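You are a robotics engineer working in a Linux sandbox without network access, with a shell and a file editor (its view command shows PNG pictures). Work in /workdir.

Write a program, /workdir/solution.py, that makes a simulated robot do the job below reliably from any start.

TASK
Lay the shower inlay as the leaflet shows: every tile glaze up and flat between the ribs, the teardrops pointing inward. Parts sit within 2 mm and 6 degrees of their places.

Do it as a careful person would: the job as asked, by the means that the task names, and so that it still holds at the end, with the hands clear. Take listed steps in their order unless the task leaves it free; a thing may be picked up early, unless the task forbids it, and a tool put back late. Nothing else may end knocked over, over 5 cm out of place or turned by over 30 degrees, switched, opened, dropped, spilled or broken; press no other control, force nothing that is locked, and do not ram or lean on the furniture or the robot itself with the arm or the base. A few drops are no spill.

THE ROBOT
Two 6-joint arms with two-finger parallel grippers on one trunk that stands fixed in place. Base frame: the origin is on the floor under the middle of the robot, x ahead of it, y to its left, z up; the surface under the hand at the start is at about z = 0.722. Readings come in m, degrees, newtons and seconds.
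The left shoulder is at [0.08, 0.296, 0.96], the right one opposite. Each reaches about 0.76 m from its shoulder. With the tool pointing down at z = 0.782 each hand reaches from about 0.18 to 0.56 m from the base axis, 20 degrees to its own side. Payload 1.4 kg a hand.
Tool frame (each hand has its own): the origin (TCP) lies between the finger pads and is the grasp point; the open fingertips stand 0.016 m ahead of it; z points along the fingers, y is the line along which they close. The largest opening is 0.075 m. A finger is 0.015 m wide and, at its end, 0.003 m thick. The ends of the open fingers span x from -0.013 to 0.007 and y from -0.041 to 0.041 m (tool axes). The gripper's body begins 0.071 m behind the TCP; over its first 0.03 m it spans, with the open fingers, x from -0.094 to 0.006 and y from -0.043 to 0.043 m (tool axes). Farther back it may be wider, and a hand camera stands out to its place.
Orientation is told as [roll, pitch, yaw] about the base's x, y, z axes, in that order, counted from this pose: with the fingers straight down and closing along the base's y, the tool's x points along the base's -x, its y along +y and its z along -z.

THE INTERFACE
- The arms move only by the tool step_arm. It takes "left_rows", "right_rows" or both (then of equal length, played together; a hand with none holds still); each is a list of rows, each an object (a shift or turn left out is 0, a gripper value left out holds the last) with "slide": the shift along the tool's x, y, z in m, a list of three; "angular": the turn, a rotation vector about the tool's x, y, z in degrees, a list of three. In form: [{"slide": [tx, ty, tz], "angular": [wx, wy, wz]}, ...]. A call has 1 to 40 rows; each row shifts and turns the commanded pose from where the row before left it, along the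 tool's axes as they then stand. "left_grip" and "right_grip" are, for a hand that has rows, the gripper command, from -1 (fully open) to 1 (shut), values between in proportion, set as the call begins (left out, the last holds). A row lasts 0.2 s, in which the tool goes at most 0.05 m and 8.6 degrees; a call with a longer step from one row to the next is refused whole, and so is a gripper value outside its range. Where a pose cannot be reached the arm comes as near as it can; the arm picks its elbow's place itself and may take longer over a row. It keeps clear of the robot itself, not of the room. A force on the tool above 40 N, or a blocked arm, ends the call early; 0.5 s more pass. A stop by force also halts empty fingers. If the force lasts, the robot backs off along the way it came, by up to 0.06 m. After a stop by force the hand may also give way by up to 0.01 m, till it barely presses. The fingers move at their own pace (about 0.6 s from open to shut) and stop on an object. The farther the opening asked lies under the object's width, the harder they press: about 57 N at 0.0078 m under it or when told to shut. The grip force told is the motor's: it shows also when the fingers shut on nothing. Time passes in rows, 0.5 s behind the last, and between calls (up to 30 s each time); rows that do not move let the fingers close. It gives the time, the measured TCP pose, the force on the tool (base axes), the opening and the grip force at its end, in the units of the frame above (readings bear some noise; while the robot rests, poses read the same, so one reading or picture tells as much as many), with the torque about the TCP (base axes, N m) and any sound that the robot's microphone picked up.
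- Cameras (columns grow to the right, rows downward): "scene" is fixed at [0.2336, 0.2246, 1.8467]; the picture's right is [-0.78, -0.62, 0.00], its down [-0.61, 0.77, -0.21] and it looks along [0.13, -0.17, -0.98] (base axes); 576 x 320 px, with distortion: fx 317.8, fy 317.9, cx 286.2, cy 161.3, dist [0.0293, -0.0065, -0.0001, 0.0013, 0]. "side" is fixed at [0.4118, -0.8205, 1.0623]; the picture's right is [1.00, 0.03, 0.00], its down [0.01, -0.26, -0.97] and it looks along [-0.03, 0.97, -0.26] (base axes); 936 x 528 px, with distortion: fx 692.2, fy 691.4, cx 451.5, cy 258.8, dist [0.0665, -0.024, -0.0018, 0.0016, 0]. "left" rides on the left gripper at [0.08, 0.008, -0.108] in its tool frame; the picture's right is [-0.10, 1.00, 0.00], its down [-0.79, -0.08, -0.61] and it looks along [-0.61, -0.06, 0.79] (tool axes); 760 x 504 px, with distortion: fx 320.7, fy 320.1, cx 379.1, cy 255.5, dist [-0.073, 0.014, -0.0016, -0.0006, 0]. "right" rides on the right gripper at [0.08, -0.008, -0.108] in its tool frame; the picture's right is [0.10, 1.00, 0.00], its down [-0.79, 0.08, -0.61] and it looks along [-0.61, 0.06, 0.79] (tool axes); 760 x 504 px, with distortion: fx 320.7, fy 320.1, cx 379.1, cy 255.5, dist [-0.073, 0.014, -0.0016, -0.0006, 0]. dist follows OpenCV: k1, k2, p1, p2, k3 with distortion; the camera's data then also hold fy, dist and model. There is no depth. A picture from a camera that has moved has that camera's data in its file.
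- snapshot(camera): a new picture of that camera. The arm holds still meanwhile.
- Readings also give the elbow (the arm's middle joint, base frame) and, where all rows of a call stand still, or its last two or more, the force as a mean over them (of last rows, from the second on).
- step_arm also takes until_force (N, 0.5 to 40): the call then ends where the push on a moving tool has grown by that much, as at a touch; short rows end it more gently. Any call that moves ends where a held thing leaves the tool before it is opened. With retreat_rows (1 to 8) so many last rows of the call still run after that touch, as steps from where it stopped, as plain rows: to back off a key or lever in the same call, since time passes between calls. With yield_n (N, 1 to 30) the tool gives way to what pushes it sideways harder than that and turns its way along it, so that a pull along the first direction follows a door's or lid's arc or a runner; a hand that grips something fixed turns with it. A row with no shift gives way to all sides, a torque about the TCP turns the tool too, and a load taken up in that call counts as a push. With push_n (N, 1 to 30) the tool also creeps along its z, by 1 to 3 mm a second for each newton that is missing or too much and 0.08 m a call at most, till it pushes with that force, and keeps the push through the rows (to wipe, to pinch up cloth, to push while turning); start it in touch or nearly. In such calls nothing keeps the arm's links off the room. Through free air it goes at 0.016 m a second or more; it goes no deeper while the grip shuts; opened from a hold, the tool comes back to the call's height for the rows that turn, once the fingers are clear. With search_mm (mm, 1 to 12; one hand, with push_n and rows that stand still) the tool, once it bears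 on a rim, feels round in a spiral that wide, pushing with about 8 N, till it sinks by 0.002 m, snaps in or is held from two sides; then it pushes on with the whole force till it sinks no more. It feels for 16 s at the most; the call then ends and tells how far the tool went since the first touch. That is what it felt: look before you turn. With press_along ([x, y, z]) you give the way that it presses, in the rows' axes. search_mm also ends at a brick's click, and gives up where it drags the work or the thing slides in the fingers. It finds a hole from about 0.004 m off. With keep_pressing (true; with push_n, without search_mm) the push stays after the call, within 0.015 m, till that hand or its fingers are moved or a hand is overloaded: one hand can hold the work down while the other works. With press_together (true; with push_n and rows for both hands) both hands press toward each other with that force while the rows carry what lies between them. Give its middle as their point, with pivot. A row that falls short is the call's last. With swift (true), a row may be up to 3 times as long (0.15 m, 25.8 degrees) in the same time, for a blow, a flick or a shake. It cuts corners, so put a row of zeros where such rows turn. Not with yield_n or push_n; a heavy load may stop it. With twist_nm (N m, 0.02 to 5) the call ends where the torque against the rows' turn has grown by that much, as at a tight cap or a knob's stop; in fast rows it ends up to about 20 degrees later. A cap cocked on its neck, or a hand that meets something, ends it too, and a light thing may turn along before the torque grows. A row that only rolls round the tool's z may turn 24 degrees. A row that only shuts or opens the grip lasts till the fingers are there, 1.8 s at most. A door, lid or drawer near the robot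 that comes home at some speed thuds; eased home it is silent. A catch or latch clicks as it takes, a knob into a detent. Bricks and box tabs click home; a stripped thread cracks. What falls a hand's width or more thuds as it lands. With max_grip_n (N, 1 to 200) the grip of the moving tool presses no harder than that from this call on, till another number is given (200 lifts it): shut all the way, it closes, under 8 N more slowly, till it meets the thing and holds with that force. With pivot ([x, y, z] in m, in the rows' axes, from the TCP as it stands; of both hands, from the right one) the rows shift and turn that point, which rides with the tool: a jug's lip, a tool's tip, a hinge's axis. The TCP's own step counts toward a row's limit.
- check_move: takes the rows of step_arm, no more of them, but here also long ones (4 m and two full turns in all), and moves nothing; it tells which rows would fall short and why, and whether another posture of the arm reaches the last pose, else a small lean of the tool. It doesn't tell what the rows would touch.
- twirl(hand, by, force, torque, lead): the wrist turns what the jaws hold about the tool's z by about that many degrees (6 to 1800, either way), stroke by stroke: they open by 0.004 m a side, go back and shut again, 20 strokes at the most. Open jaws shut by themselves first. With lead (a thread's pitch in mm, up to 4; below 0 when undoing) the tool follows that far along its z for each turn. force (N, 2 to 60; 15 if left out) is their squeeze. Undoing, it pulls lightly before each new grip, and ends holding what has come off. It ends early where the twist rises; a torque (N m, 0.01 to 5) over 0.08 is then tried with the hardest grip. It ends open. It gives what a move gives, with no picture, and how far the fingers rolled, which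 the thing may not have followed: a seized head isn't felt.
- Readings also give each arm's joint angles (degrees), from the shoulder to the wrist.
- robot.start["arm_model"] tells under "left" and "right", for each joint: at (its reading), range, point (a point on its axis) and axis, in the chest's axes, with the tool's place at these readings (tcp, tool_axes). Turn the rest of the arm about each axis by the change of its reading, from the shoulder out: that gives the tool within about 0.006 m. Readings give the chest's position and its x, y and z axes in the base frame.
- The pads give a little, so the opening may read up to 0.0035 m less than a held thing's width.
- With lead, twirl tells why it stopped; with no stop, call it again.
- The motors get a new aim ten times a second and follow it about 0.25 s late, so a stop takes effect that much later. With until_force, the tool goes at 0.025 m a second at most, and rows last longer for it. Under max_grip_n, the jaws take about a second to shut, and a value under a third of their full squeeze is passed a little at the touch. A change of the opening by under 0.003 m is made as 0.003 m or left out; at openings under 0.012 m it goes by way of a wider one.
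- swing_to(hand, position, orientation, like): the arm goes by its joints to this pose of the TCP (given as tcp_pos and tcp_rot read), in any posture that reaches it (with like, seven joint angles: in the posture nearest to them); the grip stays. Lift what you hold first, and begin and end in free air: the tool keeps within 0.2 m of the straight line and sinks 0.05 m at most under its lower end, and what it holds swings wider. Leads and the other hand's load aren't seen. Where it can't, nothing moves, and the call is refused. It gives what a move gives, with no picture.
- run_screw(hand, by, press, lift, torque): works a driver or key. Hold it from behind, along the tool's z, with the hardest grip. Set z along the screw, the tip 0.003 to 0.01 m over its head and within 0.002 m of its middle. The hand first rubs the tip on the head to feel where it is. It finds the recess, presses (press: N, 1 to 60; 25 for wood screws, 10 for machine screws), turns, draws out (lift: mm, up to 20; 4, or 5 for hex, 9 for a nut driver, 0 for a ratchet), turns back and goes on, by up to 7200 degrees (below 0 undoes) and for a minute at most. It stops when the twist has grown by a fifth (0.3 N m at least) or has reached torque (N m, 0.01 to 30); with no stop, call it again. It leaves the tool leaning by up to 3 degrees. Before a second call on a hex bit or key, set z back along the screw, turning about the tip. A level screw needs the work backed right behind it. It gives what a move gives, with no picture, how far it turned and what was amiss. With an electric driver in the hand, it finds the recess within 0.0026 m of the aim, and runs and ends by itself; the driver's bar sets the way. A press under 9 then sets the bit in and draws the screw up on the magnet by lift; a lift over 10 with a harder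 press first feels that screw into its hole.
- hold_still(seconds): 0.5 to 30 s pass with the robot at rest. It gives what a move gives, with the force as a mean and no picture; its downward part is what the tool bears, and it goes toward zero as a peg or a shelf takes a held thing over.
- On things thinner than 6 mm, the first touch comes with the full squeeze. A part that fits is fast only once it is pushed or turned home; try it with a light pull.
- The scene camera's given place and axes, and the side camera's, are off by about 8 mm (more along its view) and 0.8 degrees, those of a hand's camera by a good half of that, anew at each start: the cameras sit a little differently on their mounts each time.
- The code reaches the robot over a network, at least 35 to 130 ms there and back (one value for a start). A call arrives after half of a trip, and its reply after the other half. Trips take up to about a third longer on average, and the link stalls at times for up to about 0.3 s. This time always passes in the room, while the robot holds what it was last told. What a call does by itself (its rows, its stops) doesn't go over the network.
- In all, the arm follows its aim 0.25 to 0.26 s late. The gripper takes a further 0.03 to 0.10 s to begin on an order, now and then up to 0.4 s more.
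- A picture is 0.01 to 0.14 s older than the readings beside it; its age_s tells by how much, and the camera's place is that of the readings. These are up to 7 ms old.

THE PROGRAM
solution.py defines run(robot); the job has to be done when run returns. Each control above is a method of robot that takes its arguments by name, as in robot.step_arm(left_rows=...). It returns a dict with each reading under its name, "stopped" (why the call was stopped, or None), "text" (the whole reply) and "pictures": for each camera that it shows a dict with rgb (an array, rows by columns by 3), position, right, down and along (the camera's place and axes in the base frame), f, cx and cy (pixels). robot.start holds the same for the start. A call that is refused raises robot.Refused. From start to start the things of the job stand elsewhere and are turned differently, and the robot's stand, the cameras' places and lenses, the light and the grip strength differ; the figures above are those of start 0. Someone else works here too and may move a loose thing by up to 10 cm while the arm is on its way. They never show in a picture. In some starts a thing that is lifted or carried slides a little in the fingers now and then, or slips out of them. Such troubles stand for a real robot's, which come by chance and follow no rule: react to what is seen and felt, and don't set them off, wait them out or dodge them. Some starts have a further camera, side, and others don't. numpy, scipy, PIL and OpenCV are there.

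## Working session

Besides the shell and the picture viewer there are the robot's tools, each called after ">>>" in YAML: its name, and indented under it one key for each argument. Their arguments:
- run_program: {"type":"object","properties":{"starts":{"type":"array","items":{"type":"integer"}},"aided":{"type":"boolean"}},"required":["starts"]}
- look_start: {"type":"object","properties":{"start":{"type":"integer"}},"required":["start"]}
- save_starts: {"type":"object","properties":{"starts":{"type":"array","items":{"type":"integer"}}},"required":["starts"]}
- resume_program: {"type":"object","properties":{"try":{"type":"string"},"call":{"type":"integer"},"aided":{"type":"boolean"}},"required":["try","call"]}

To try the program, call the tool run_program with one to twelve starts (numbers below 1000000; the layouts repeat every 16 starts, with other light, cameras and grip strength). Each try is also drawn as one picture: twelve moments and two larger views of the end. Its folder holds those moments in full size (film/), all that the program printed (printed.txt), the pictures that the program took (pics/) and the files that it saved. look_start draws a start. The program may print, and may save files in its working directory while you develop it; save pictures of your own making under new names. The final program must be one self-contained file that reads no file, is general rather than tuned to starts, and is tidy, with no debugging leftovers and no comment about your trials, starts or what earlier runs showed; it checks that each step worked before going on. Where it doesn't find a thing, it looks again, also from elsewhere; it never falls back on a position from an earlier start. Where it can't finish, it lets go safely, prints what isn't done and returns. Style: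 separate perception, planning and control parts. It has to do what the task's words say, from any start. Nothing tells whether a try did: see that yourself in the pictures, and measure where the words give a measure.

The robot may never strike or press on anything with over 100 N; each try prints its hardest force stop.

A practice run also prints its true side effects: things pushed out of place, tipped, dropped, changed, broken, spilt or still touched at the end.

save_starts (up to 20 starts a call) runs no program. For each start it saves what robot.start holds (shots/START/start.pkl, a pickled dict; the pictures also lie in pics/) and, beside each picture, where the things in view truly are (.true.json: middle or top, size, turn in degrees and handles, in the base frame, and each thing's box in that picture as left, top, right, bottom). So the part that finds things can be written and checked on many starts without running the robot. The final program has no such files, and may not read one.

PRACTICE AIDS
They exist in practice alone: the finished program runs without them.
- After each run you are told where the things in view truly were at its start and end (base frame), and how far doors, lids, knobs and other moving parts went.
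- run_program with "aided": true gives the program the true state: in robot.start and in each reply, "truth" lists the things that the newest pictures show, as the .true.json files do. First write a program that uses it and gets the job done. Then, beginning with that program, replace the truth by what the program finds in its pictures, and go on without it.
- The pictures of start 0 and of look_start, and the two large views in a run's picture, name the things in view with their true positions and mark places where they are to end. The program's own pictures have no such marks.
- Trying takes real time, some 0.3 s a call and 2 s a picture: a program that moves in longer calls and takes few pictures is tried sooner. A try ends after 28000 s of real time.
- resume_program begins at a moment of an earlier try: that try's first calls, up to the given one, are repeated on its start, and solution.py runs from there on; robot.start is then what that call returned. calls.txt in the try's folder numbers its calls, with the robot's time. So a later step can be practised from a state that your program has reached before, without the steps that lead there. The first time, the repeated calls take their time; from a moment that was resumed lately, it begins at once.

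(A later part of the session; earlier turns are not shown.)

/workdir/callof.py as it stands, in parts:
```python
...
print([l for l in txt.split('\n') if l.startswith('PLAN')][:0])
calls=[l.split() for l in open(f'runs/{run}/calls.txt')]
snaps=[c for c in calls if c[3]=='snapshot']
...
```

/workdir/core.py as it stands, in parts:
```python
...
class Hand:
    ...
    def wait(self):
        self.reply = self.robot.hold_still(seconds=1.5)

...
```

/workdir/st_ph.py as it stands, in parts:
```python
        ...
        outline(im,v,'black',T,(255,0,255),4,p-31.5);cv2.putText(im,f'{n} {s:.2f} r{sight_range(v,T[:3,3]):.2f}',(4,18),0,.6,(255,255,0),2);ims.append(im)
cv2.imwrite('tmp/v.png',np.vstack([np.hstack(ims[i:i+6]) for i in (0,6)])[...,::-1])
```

View /workdir/tmp/v045.png

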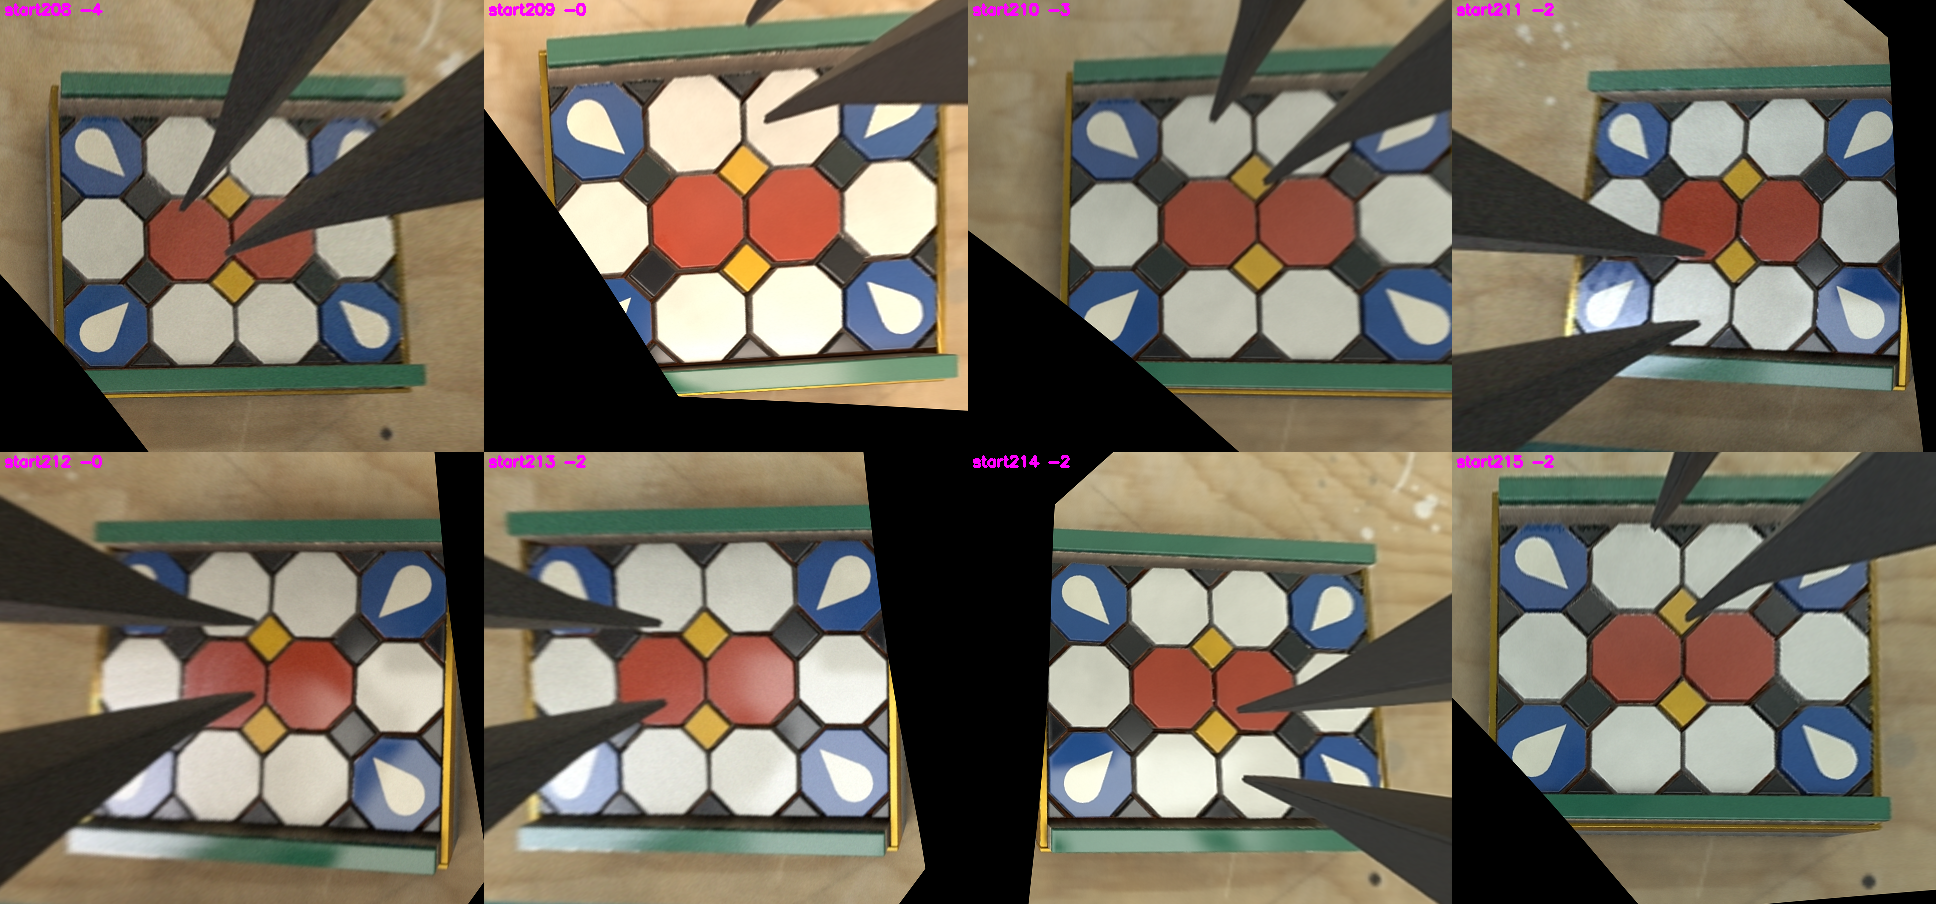

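View /workdir/tmp/v046.png

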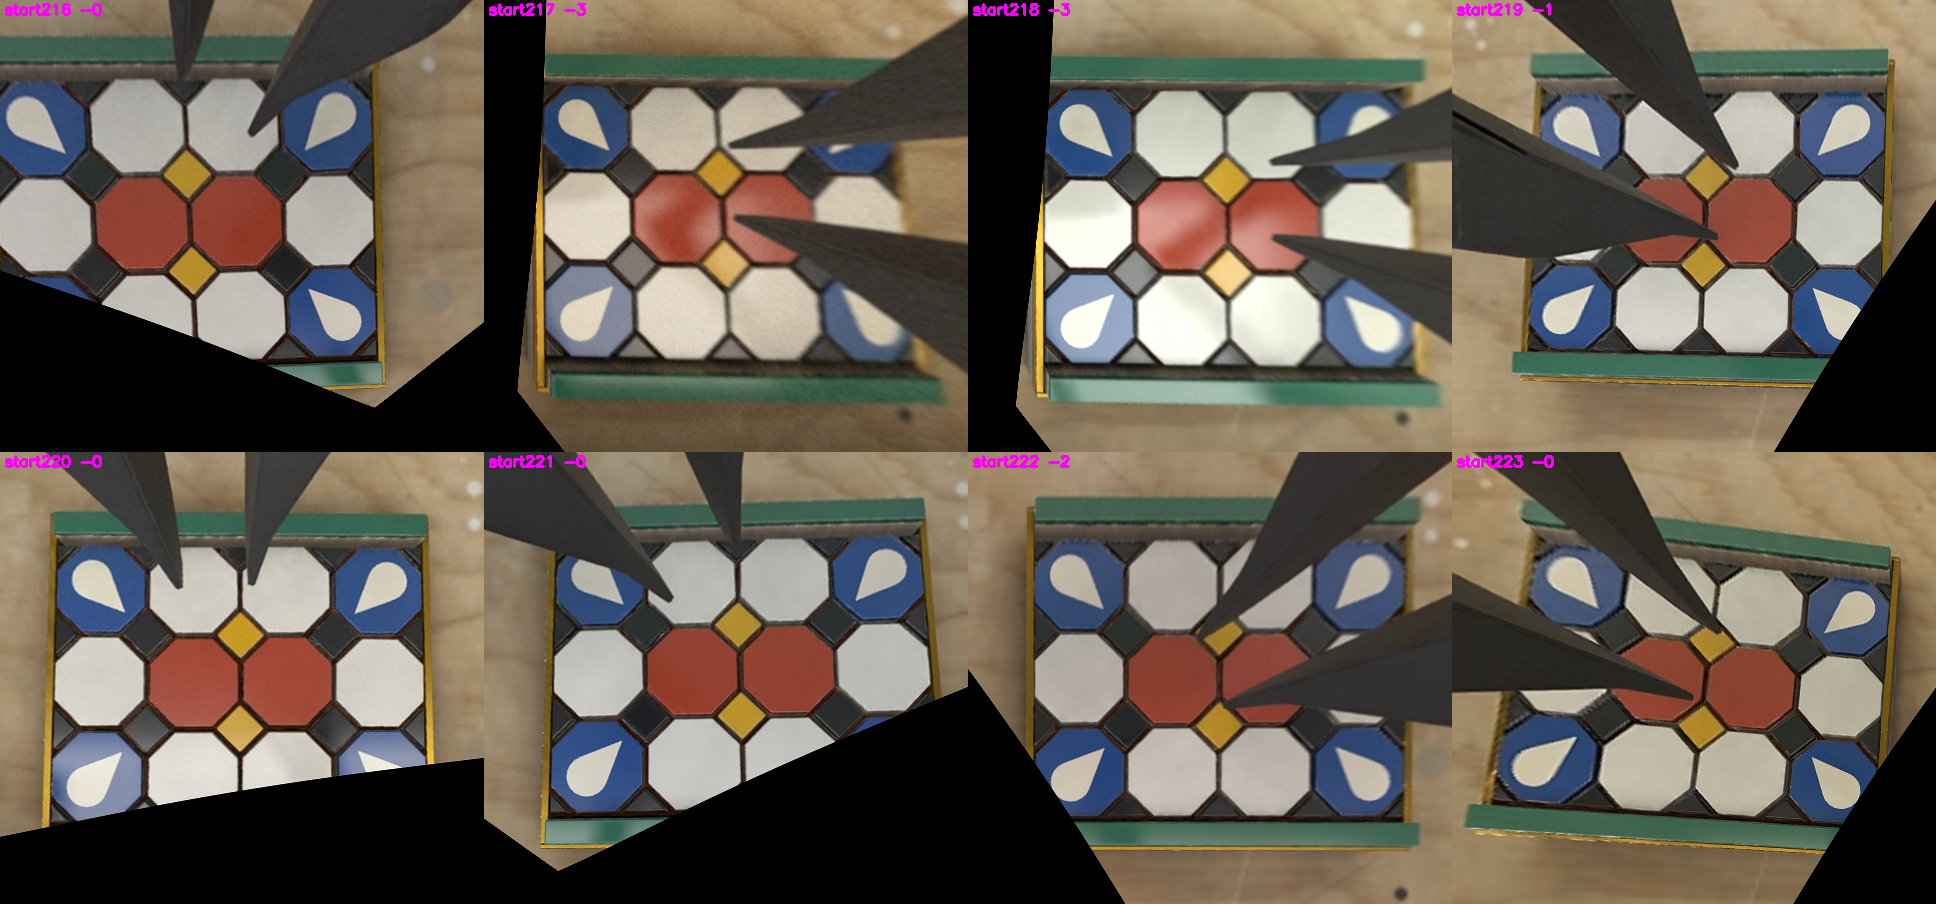

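```bash
cd /workdir && python - <<'E'
import glob,json,cv2,numpy as np,re
runs=sorted(glob.glob('runs/04[56]_start*'))
ims=[]
for r in runs:
    im=cv2.imread(sorted(glob.glob(r+'/film/*.png'))[-1])
    hsv=cv2.cvtColor(im,cv2.COLOR_BGR2HSV)
    m=((hsv[...,0]>100)&(hsv[...,0]<120)&(hsv[...,1]>130)&(hsv[...,2]>60)).astype(np.float32)
    s=im.shape[1]/576;k=int(70*s)|1
    d=cv2.blur(m,(k,k));ys,xs=np.nonzero(d>=d.max()*.98);x,y=int(xs.mean()),int(ys.mean());h=int(55*s)
    c=cv2.resize(cv2.getRectSubPix(im,(2*h,2*h),(x,y)),(380,380),interpolation=cv2.INTER_CUBIC)
    cv2.putText(c,r[-3:],(4,18),0,.6,(255,0,255),2);ims.append(c)
    calls=[l.split() for l in open(r+'/calls.txt')]
    print(r[-3:],im.shape,'waits at',[c[1] for c in calls if c[3]=='hold_still'][2:])
cv2.imwrite('tmp/v.png',np.vstack([np.hstack(ims[i:i+4]) for i in range(0,16,4)]))
E
```

```text
208 (400, 640, 3) waits at []
209 (400, 640, 3) waits at ['78.1', '860.7']
210 (400, 640, 3) waits at ['75.1', '288.6', '402.0', '669.2']
211 (400, 640, 3) waits at ['744.1']
212 (400, 640, 3) waits at []
213 (400, 640, 3) waits at ['528.3']
214 (400, 640, 3) waits at ['222.7', '398.5']
215 (400, 640, 3) waits at ['646.3']
216 (400, 640, 3) waits at ['73.3', '303.1']
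217 (400, 640, 3) waits at ['357.0', '483.5', '566.2']
218 (400, 640, 3) waits at ['401.5', '451.6']
219 (400, 640, 3) waits at ['307.9', '366.1', '800.8']
220 (400, 640, 3) waits at ['449.4', '824.4']
221 (400, 640, 3) waits at ['140.8', '147.9', '175.7', '179.2', '394.5', '416.2', '441.4', '628.1', '679.5', '753.7', '778.4', '803.1', '862.5', '885.4', '907.6', '1092.5']
222 (400, 640, 3) waits at ['535.8']
223 (400, 640, 3) waits at ['78.4', '232.4', '393.5', '414.8', '431.5', '694.0', '1193.2', '1223.8', '1272.3']
```

View /workdir/tmp/v.png

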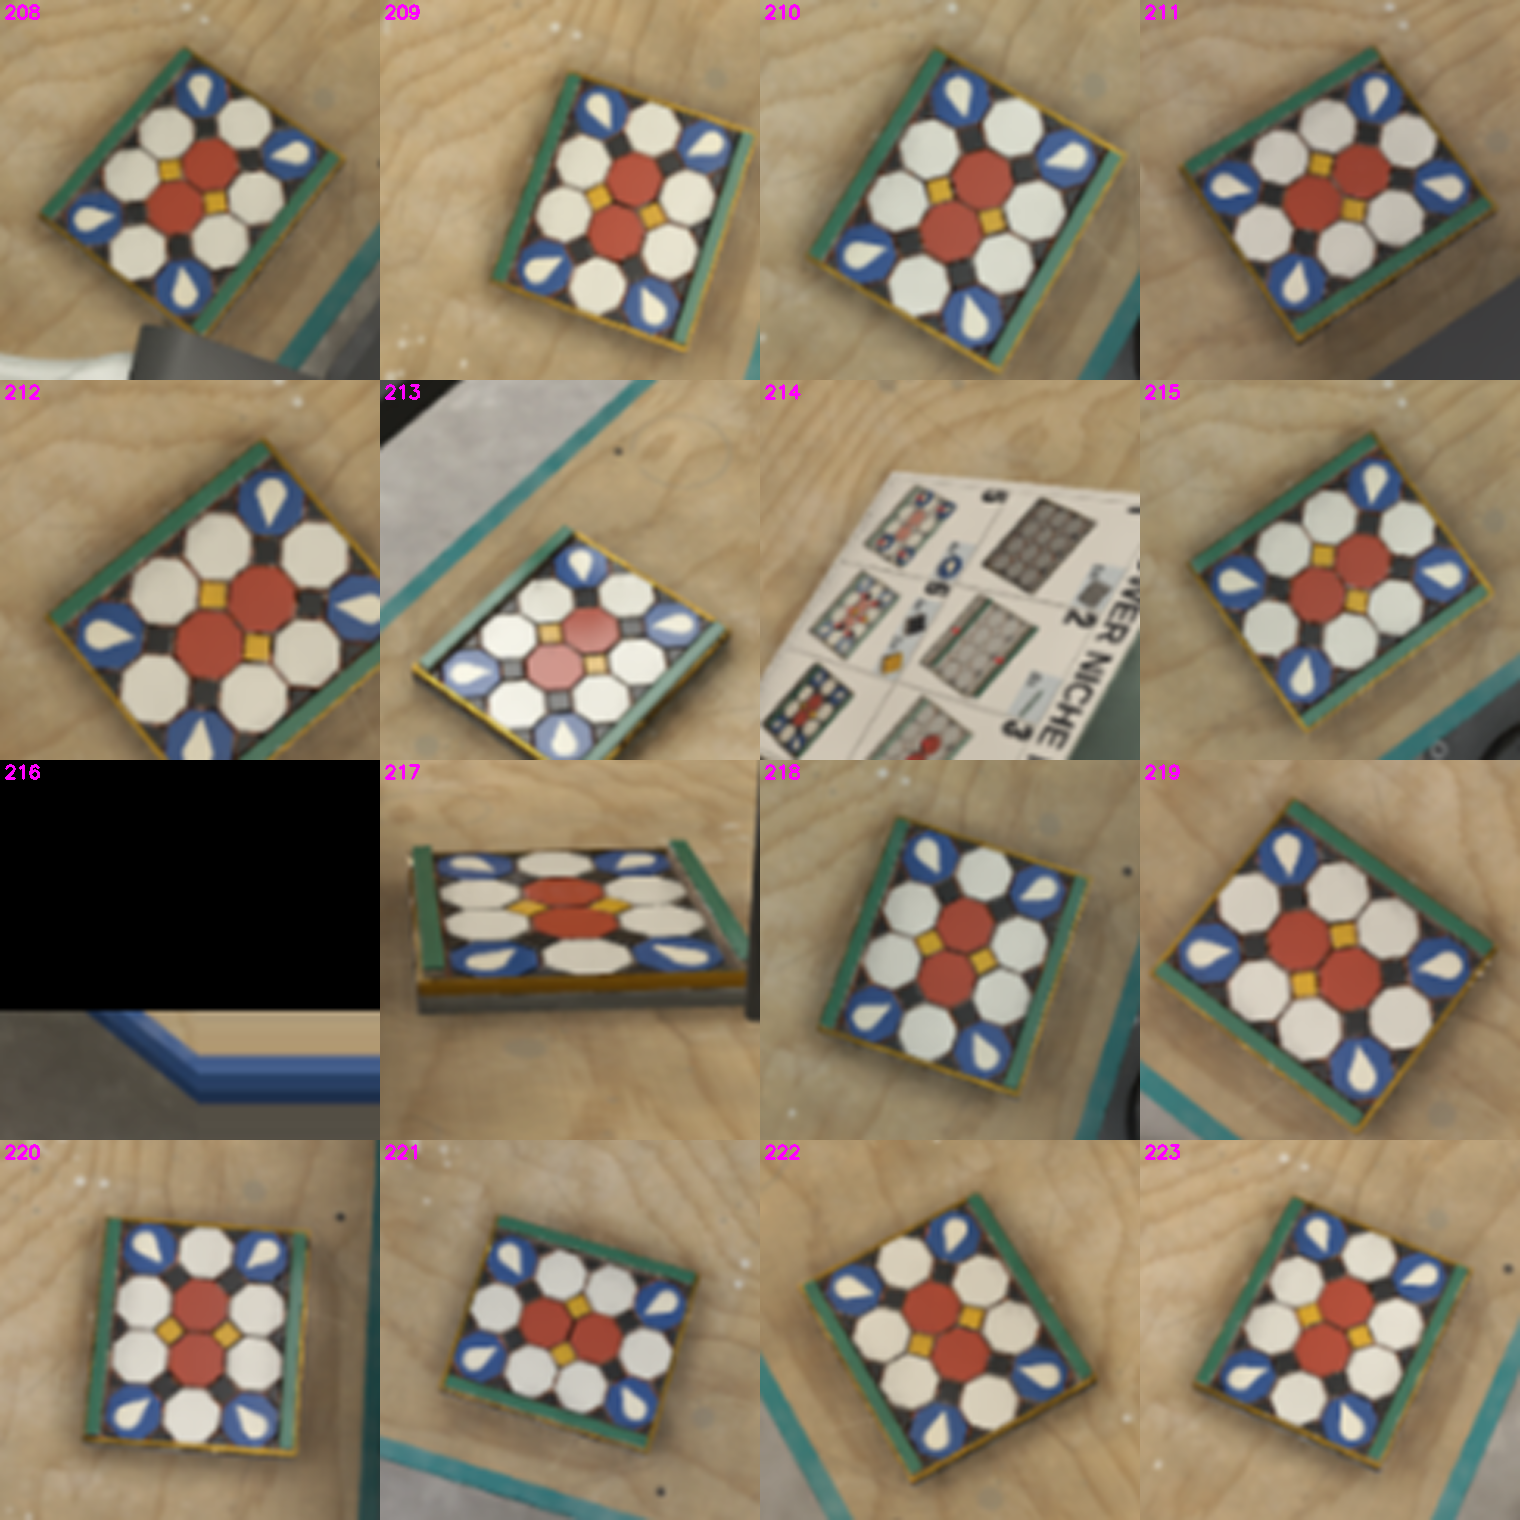

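```bash
cd /workdir && python - <<'E'
import glob,cv2,numpy as np
def pics(r):
    calls=[l.split() for l in open(r+'/calls.txt')]
    snaps=[c for c in calls if c[3]=='snapshot']
    fs=sorted(glob.glob(r+'/pics/*.png'),key=lambda f:int(f.split('/')[-1].split('_')[0]))
    return calls,list(zip(snaps,fs[len(fs)-len(snaps):]))
def tile(f,t):
    im=cv2.resize(cv2.imread(f),(380,252),interpolation=cv2.INTER_AREA);cv2.putText(im,t,(4,16),0,.55,(0,255,255),2);return im
ims=[]
r='runs/046_start216';c,p=pics(r)
ims+=[tile(sorted(glob.glob(r+'/film/*.png'))[-1],'216 end')]+[tile(f,'216 '+s[1]) for s,f in p[-3:]]
for r in ('runs/046_start221','runs/046_start223'):
    c,p=pics(r)
    for w in [x for x in c if x[3]=='hold_still'][2:]:
        s,f=[q for q in p if int(q[0][0])<int(w[0])][-1];ims.append(tile(f,r[-3:]+' '+s[1]))
while len(ims)%5: ims.append(ims[0]*0)
cv2.imwrite('tmp/v.png',np.vstack([np.hstack(ims[i:i+5]) for i in range(0,len(ims),5)]))
E
```

```text
(no output)
```

View /workdir/tmp/v.png

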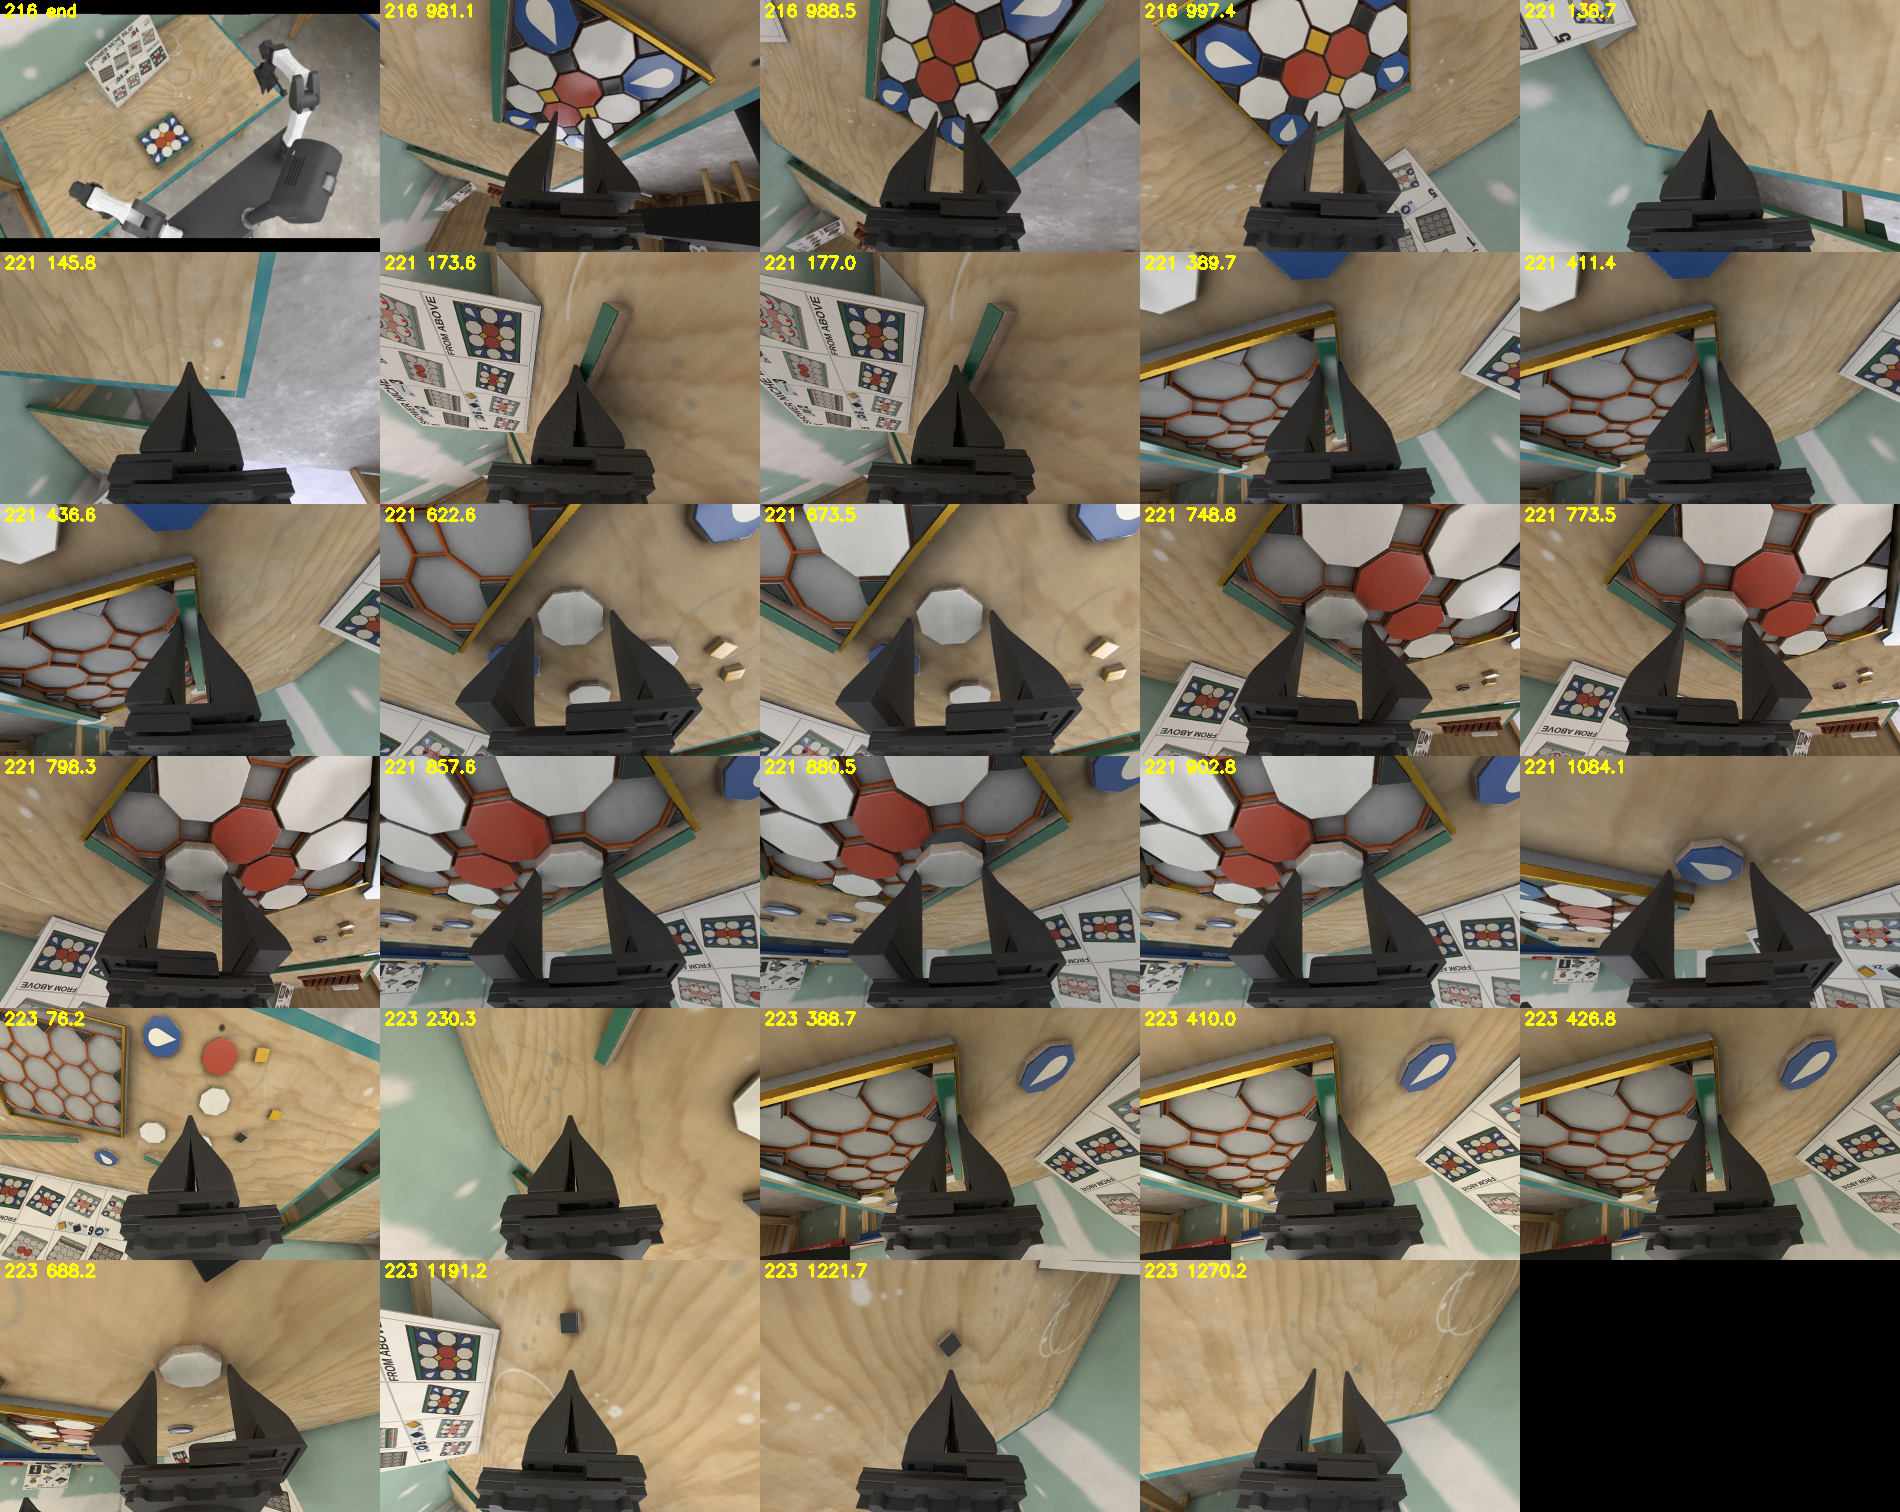

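```bash
cd /workdir && python - <<'E'
import glob,cv2,numpy as np
def pics(r):
    calls=[l.split() for l in open(r+'/calls.txt')]
    snaps=[c for c in calls if c[3]=='snapshot']
    fs=sorted(glob.glob(r+'/pics/*.png'),key=lambda f:int(f.split('/')[-1].split('_')[0]))
    return calls,list(zip(snaps,fs[len(fs)-len(snaps):]))
def tile(f,t):
    im=cv2.resize(cv2.imread(f),(300,200),interpolation=cv2.INTER_AREA);cv2.putText(im,t,(4,16),0,.55,(0,255,255),2);return im
ims=[]
for r in sorted(glob.glob('runs/04[56]_start*')):
    c,p=pics(r)
    for i,w in enumerate(c):
        if i>4 and w[3]=='hold_still' and c[i-1][3]==c[i-2][3]=='step_arm':
            s,f=[q for q in p if int(q[0][0])<int(w[0])][-1];s2,f2=[q for q in p if int(q[0][0])>int(w[0])][0]
            ims+=[tile(f,r[-3:]+' '+s[1]),tile(f2,'then '+s2[1])]
print(len(ims)//2)
while len(ims)%6: ims.append(ims[0]*0)
cv2.imwrite('tmp/v.png',np.vstack([np.hstack(ims[i:i+6]) for i in range(0,len(ims),6)]))
E
```

```text
15
```

View /workdir/tmp/v.png

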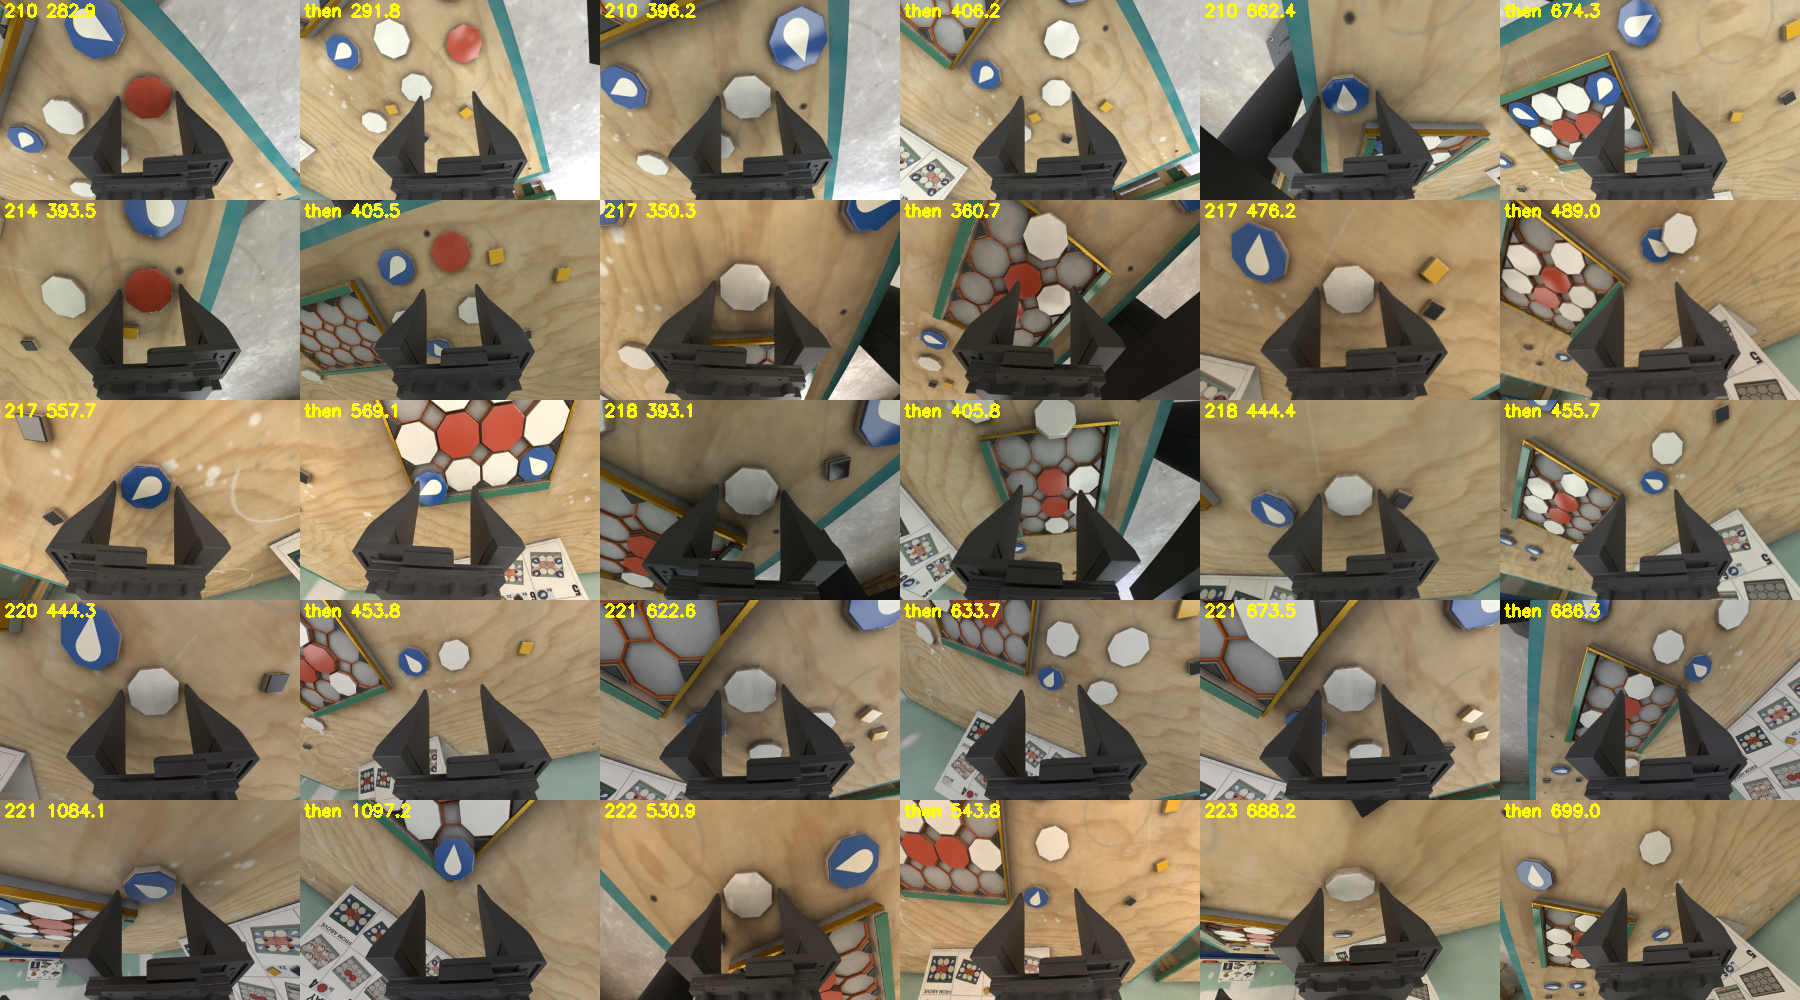

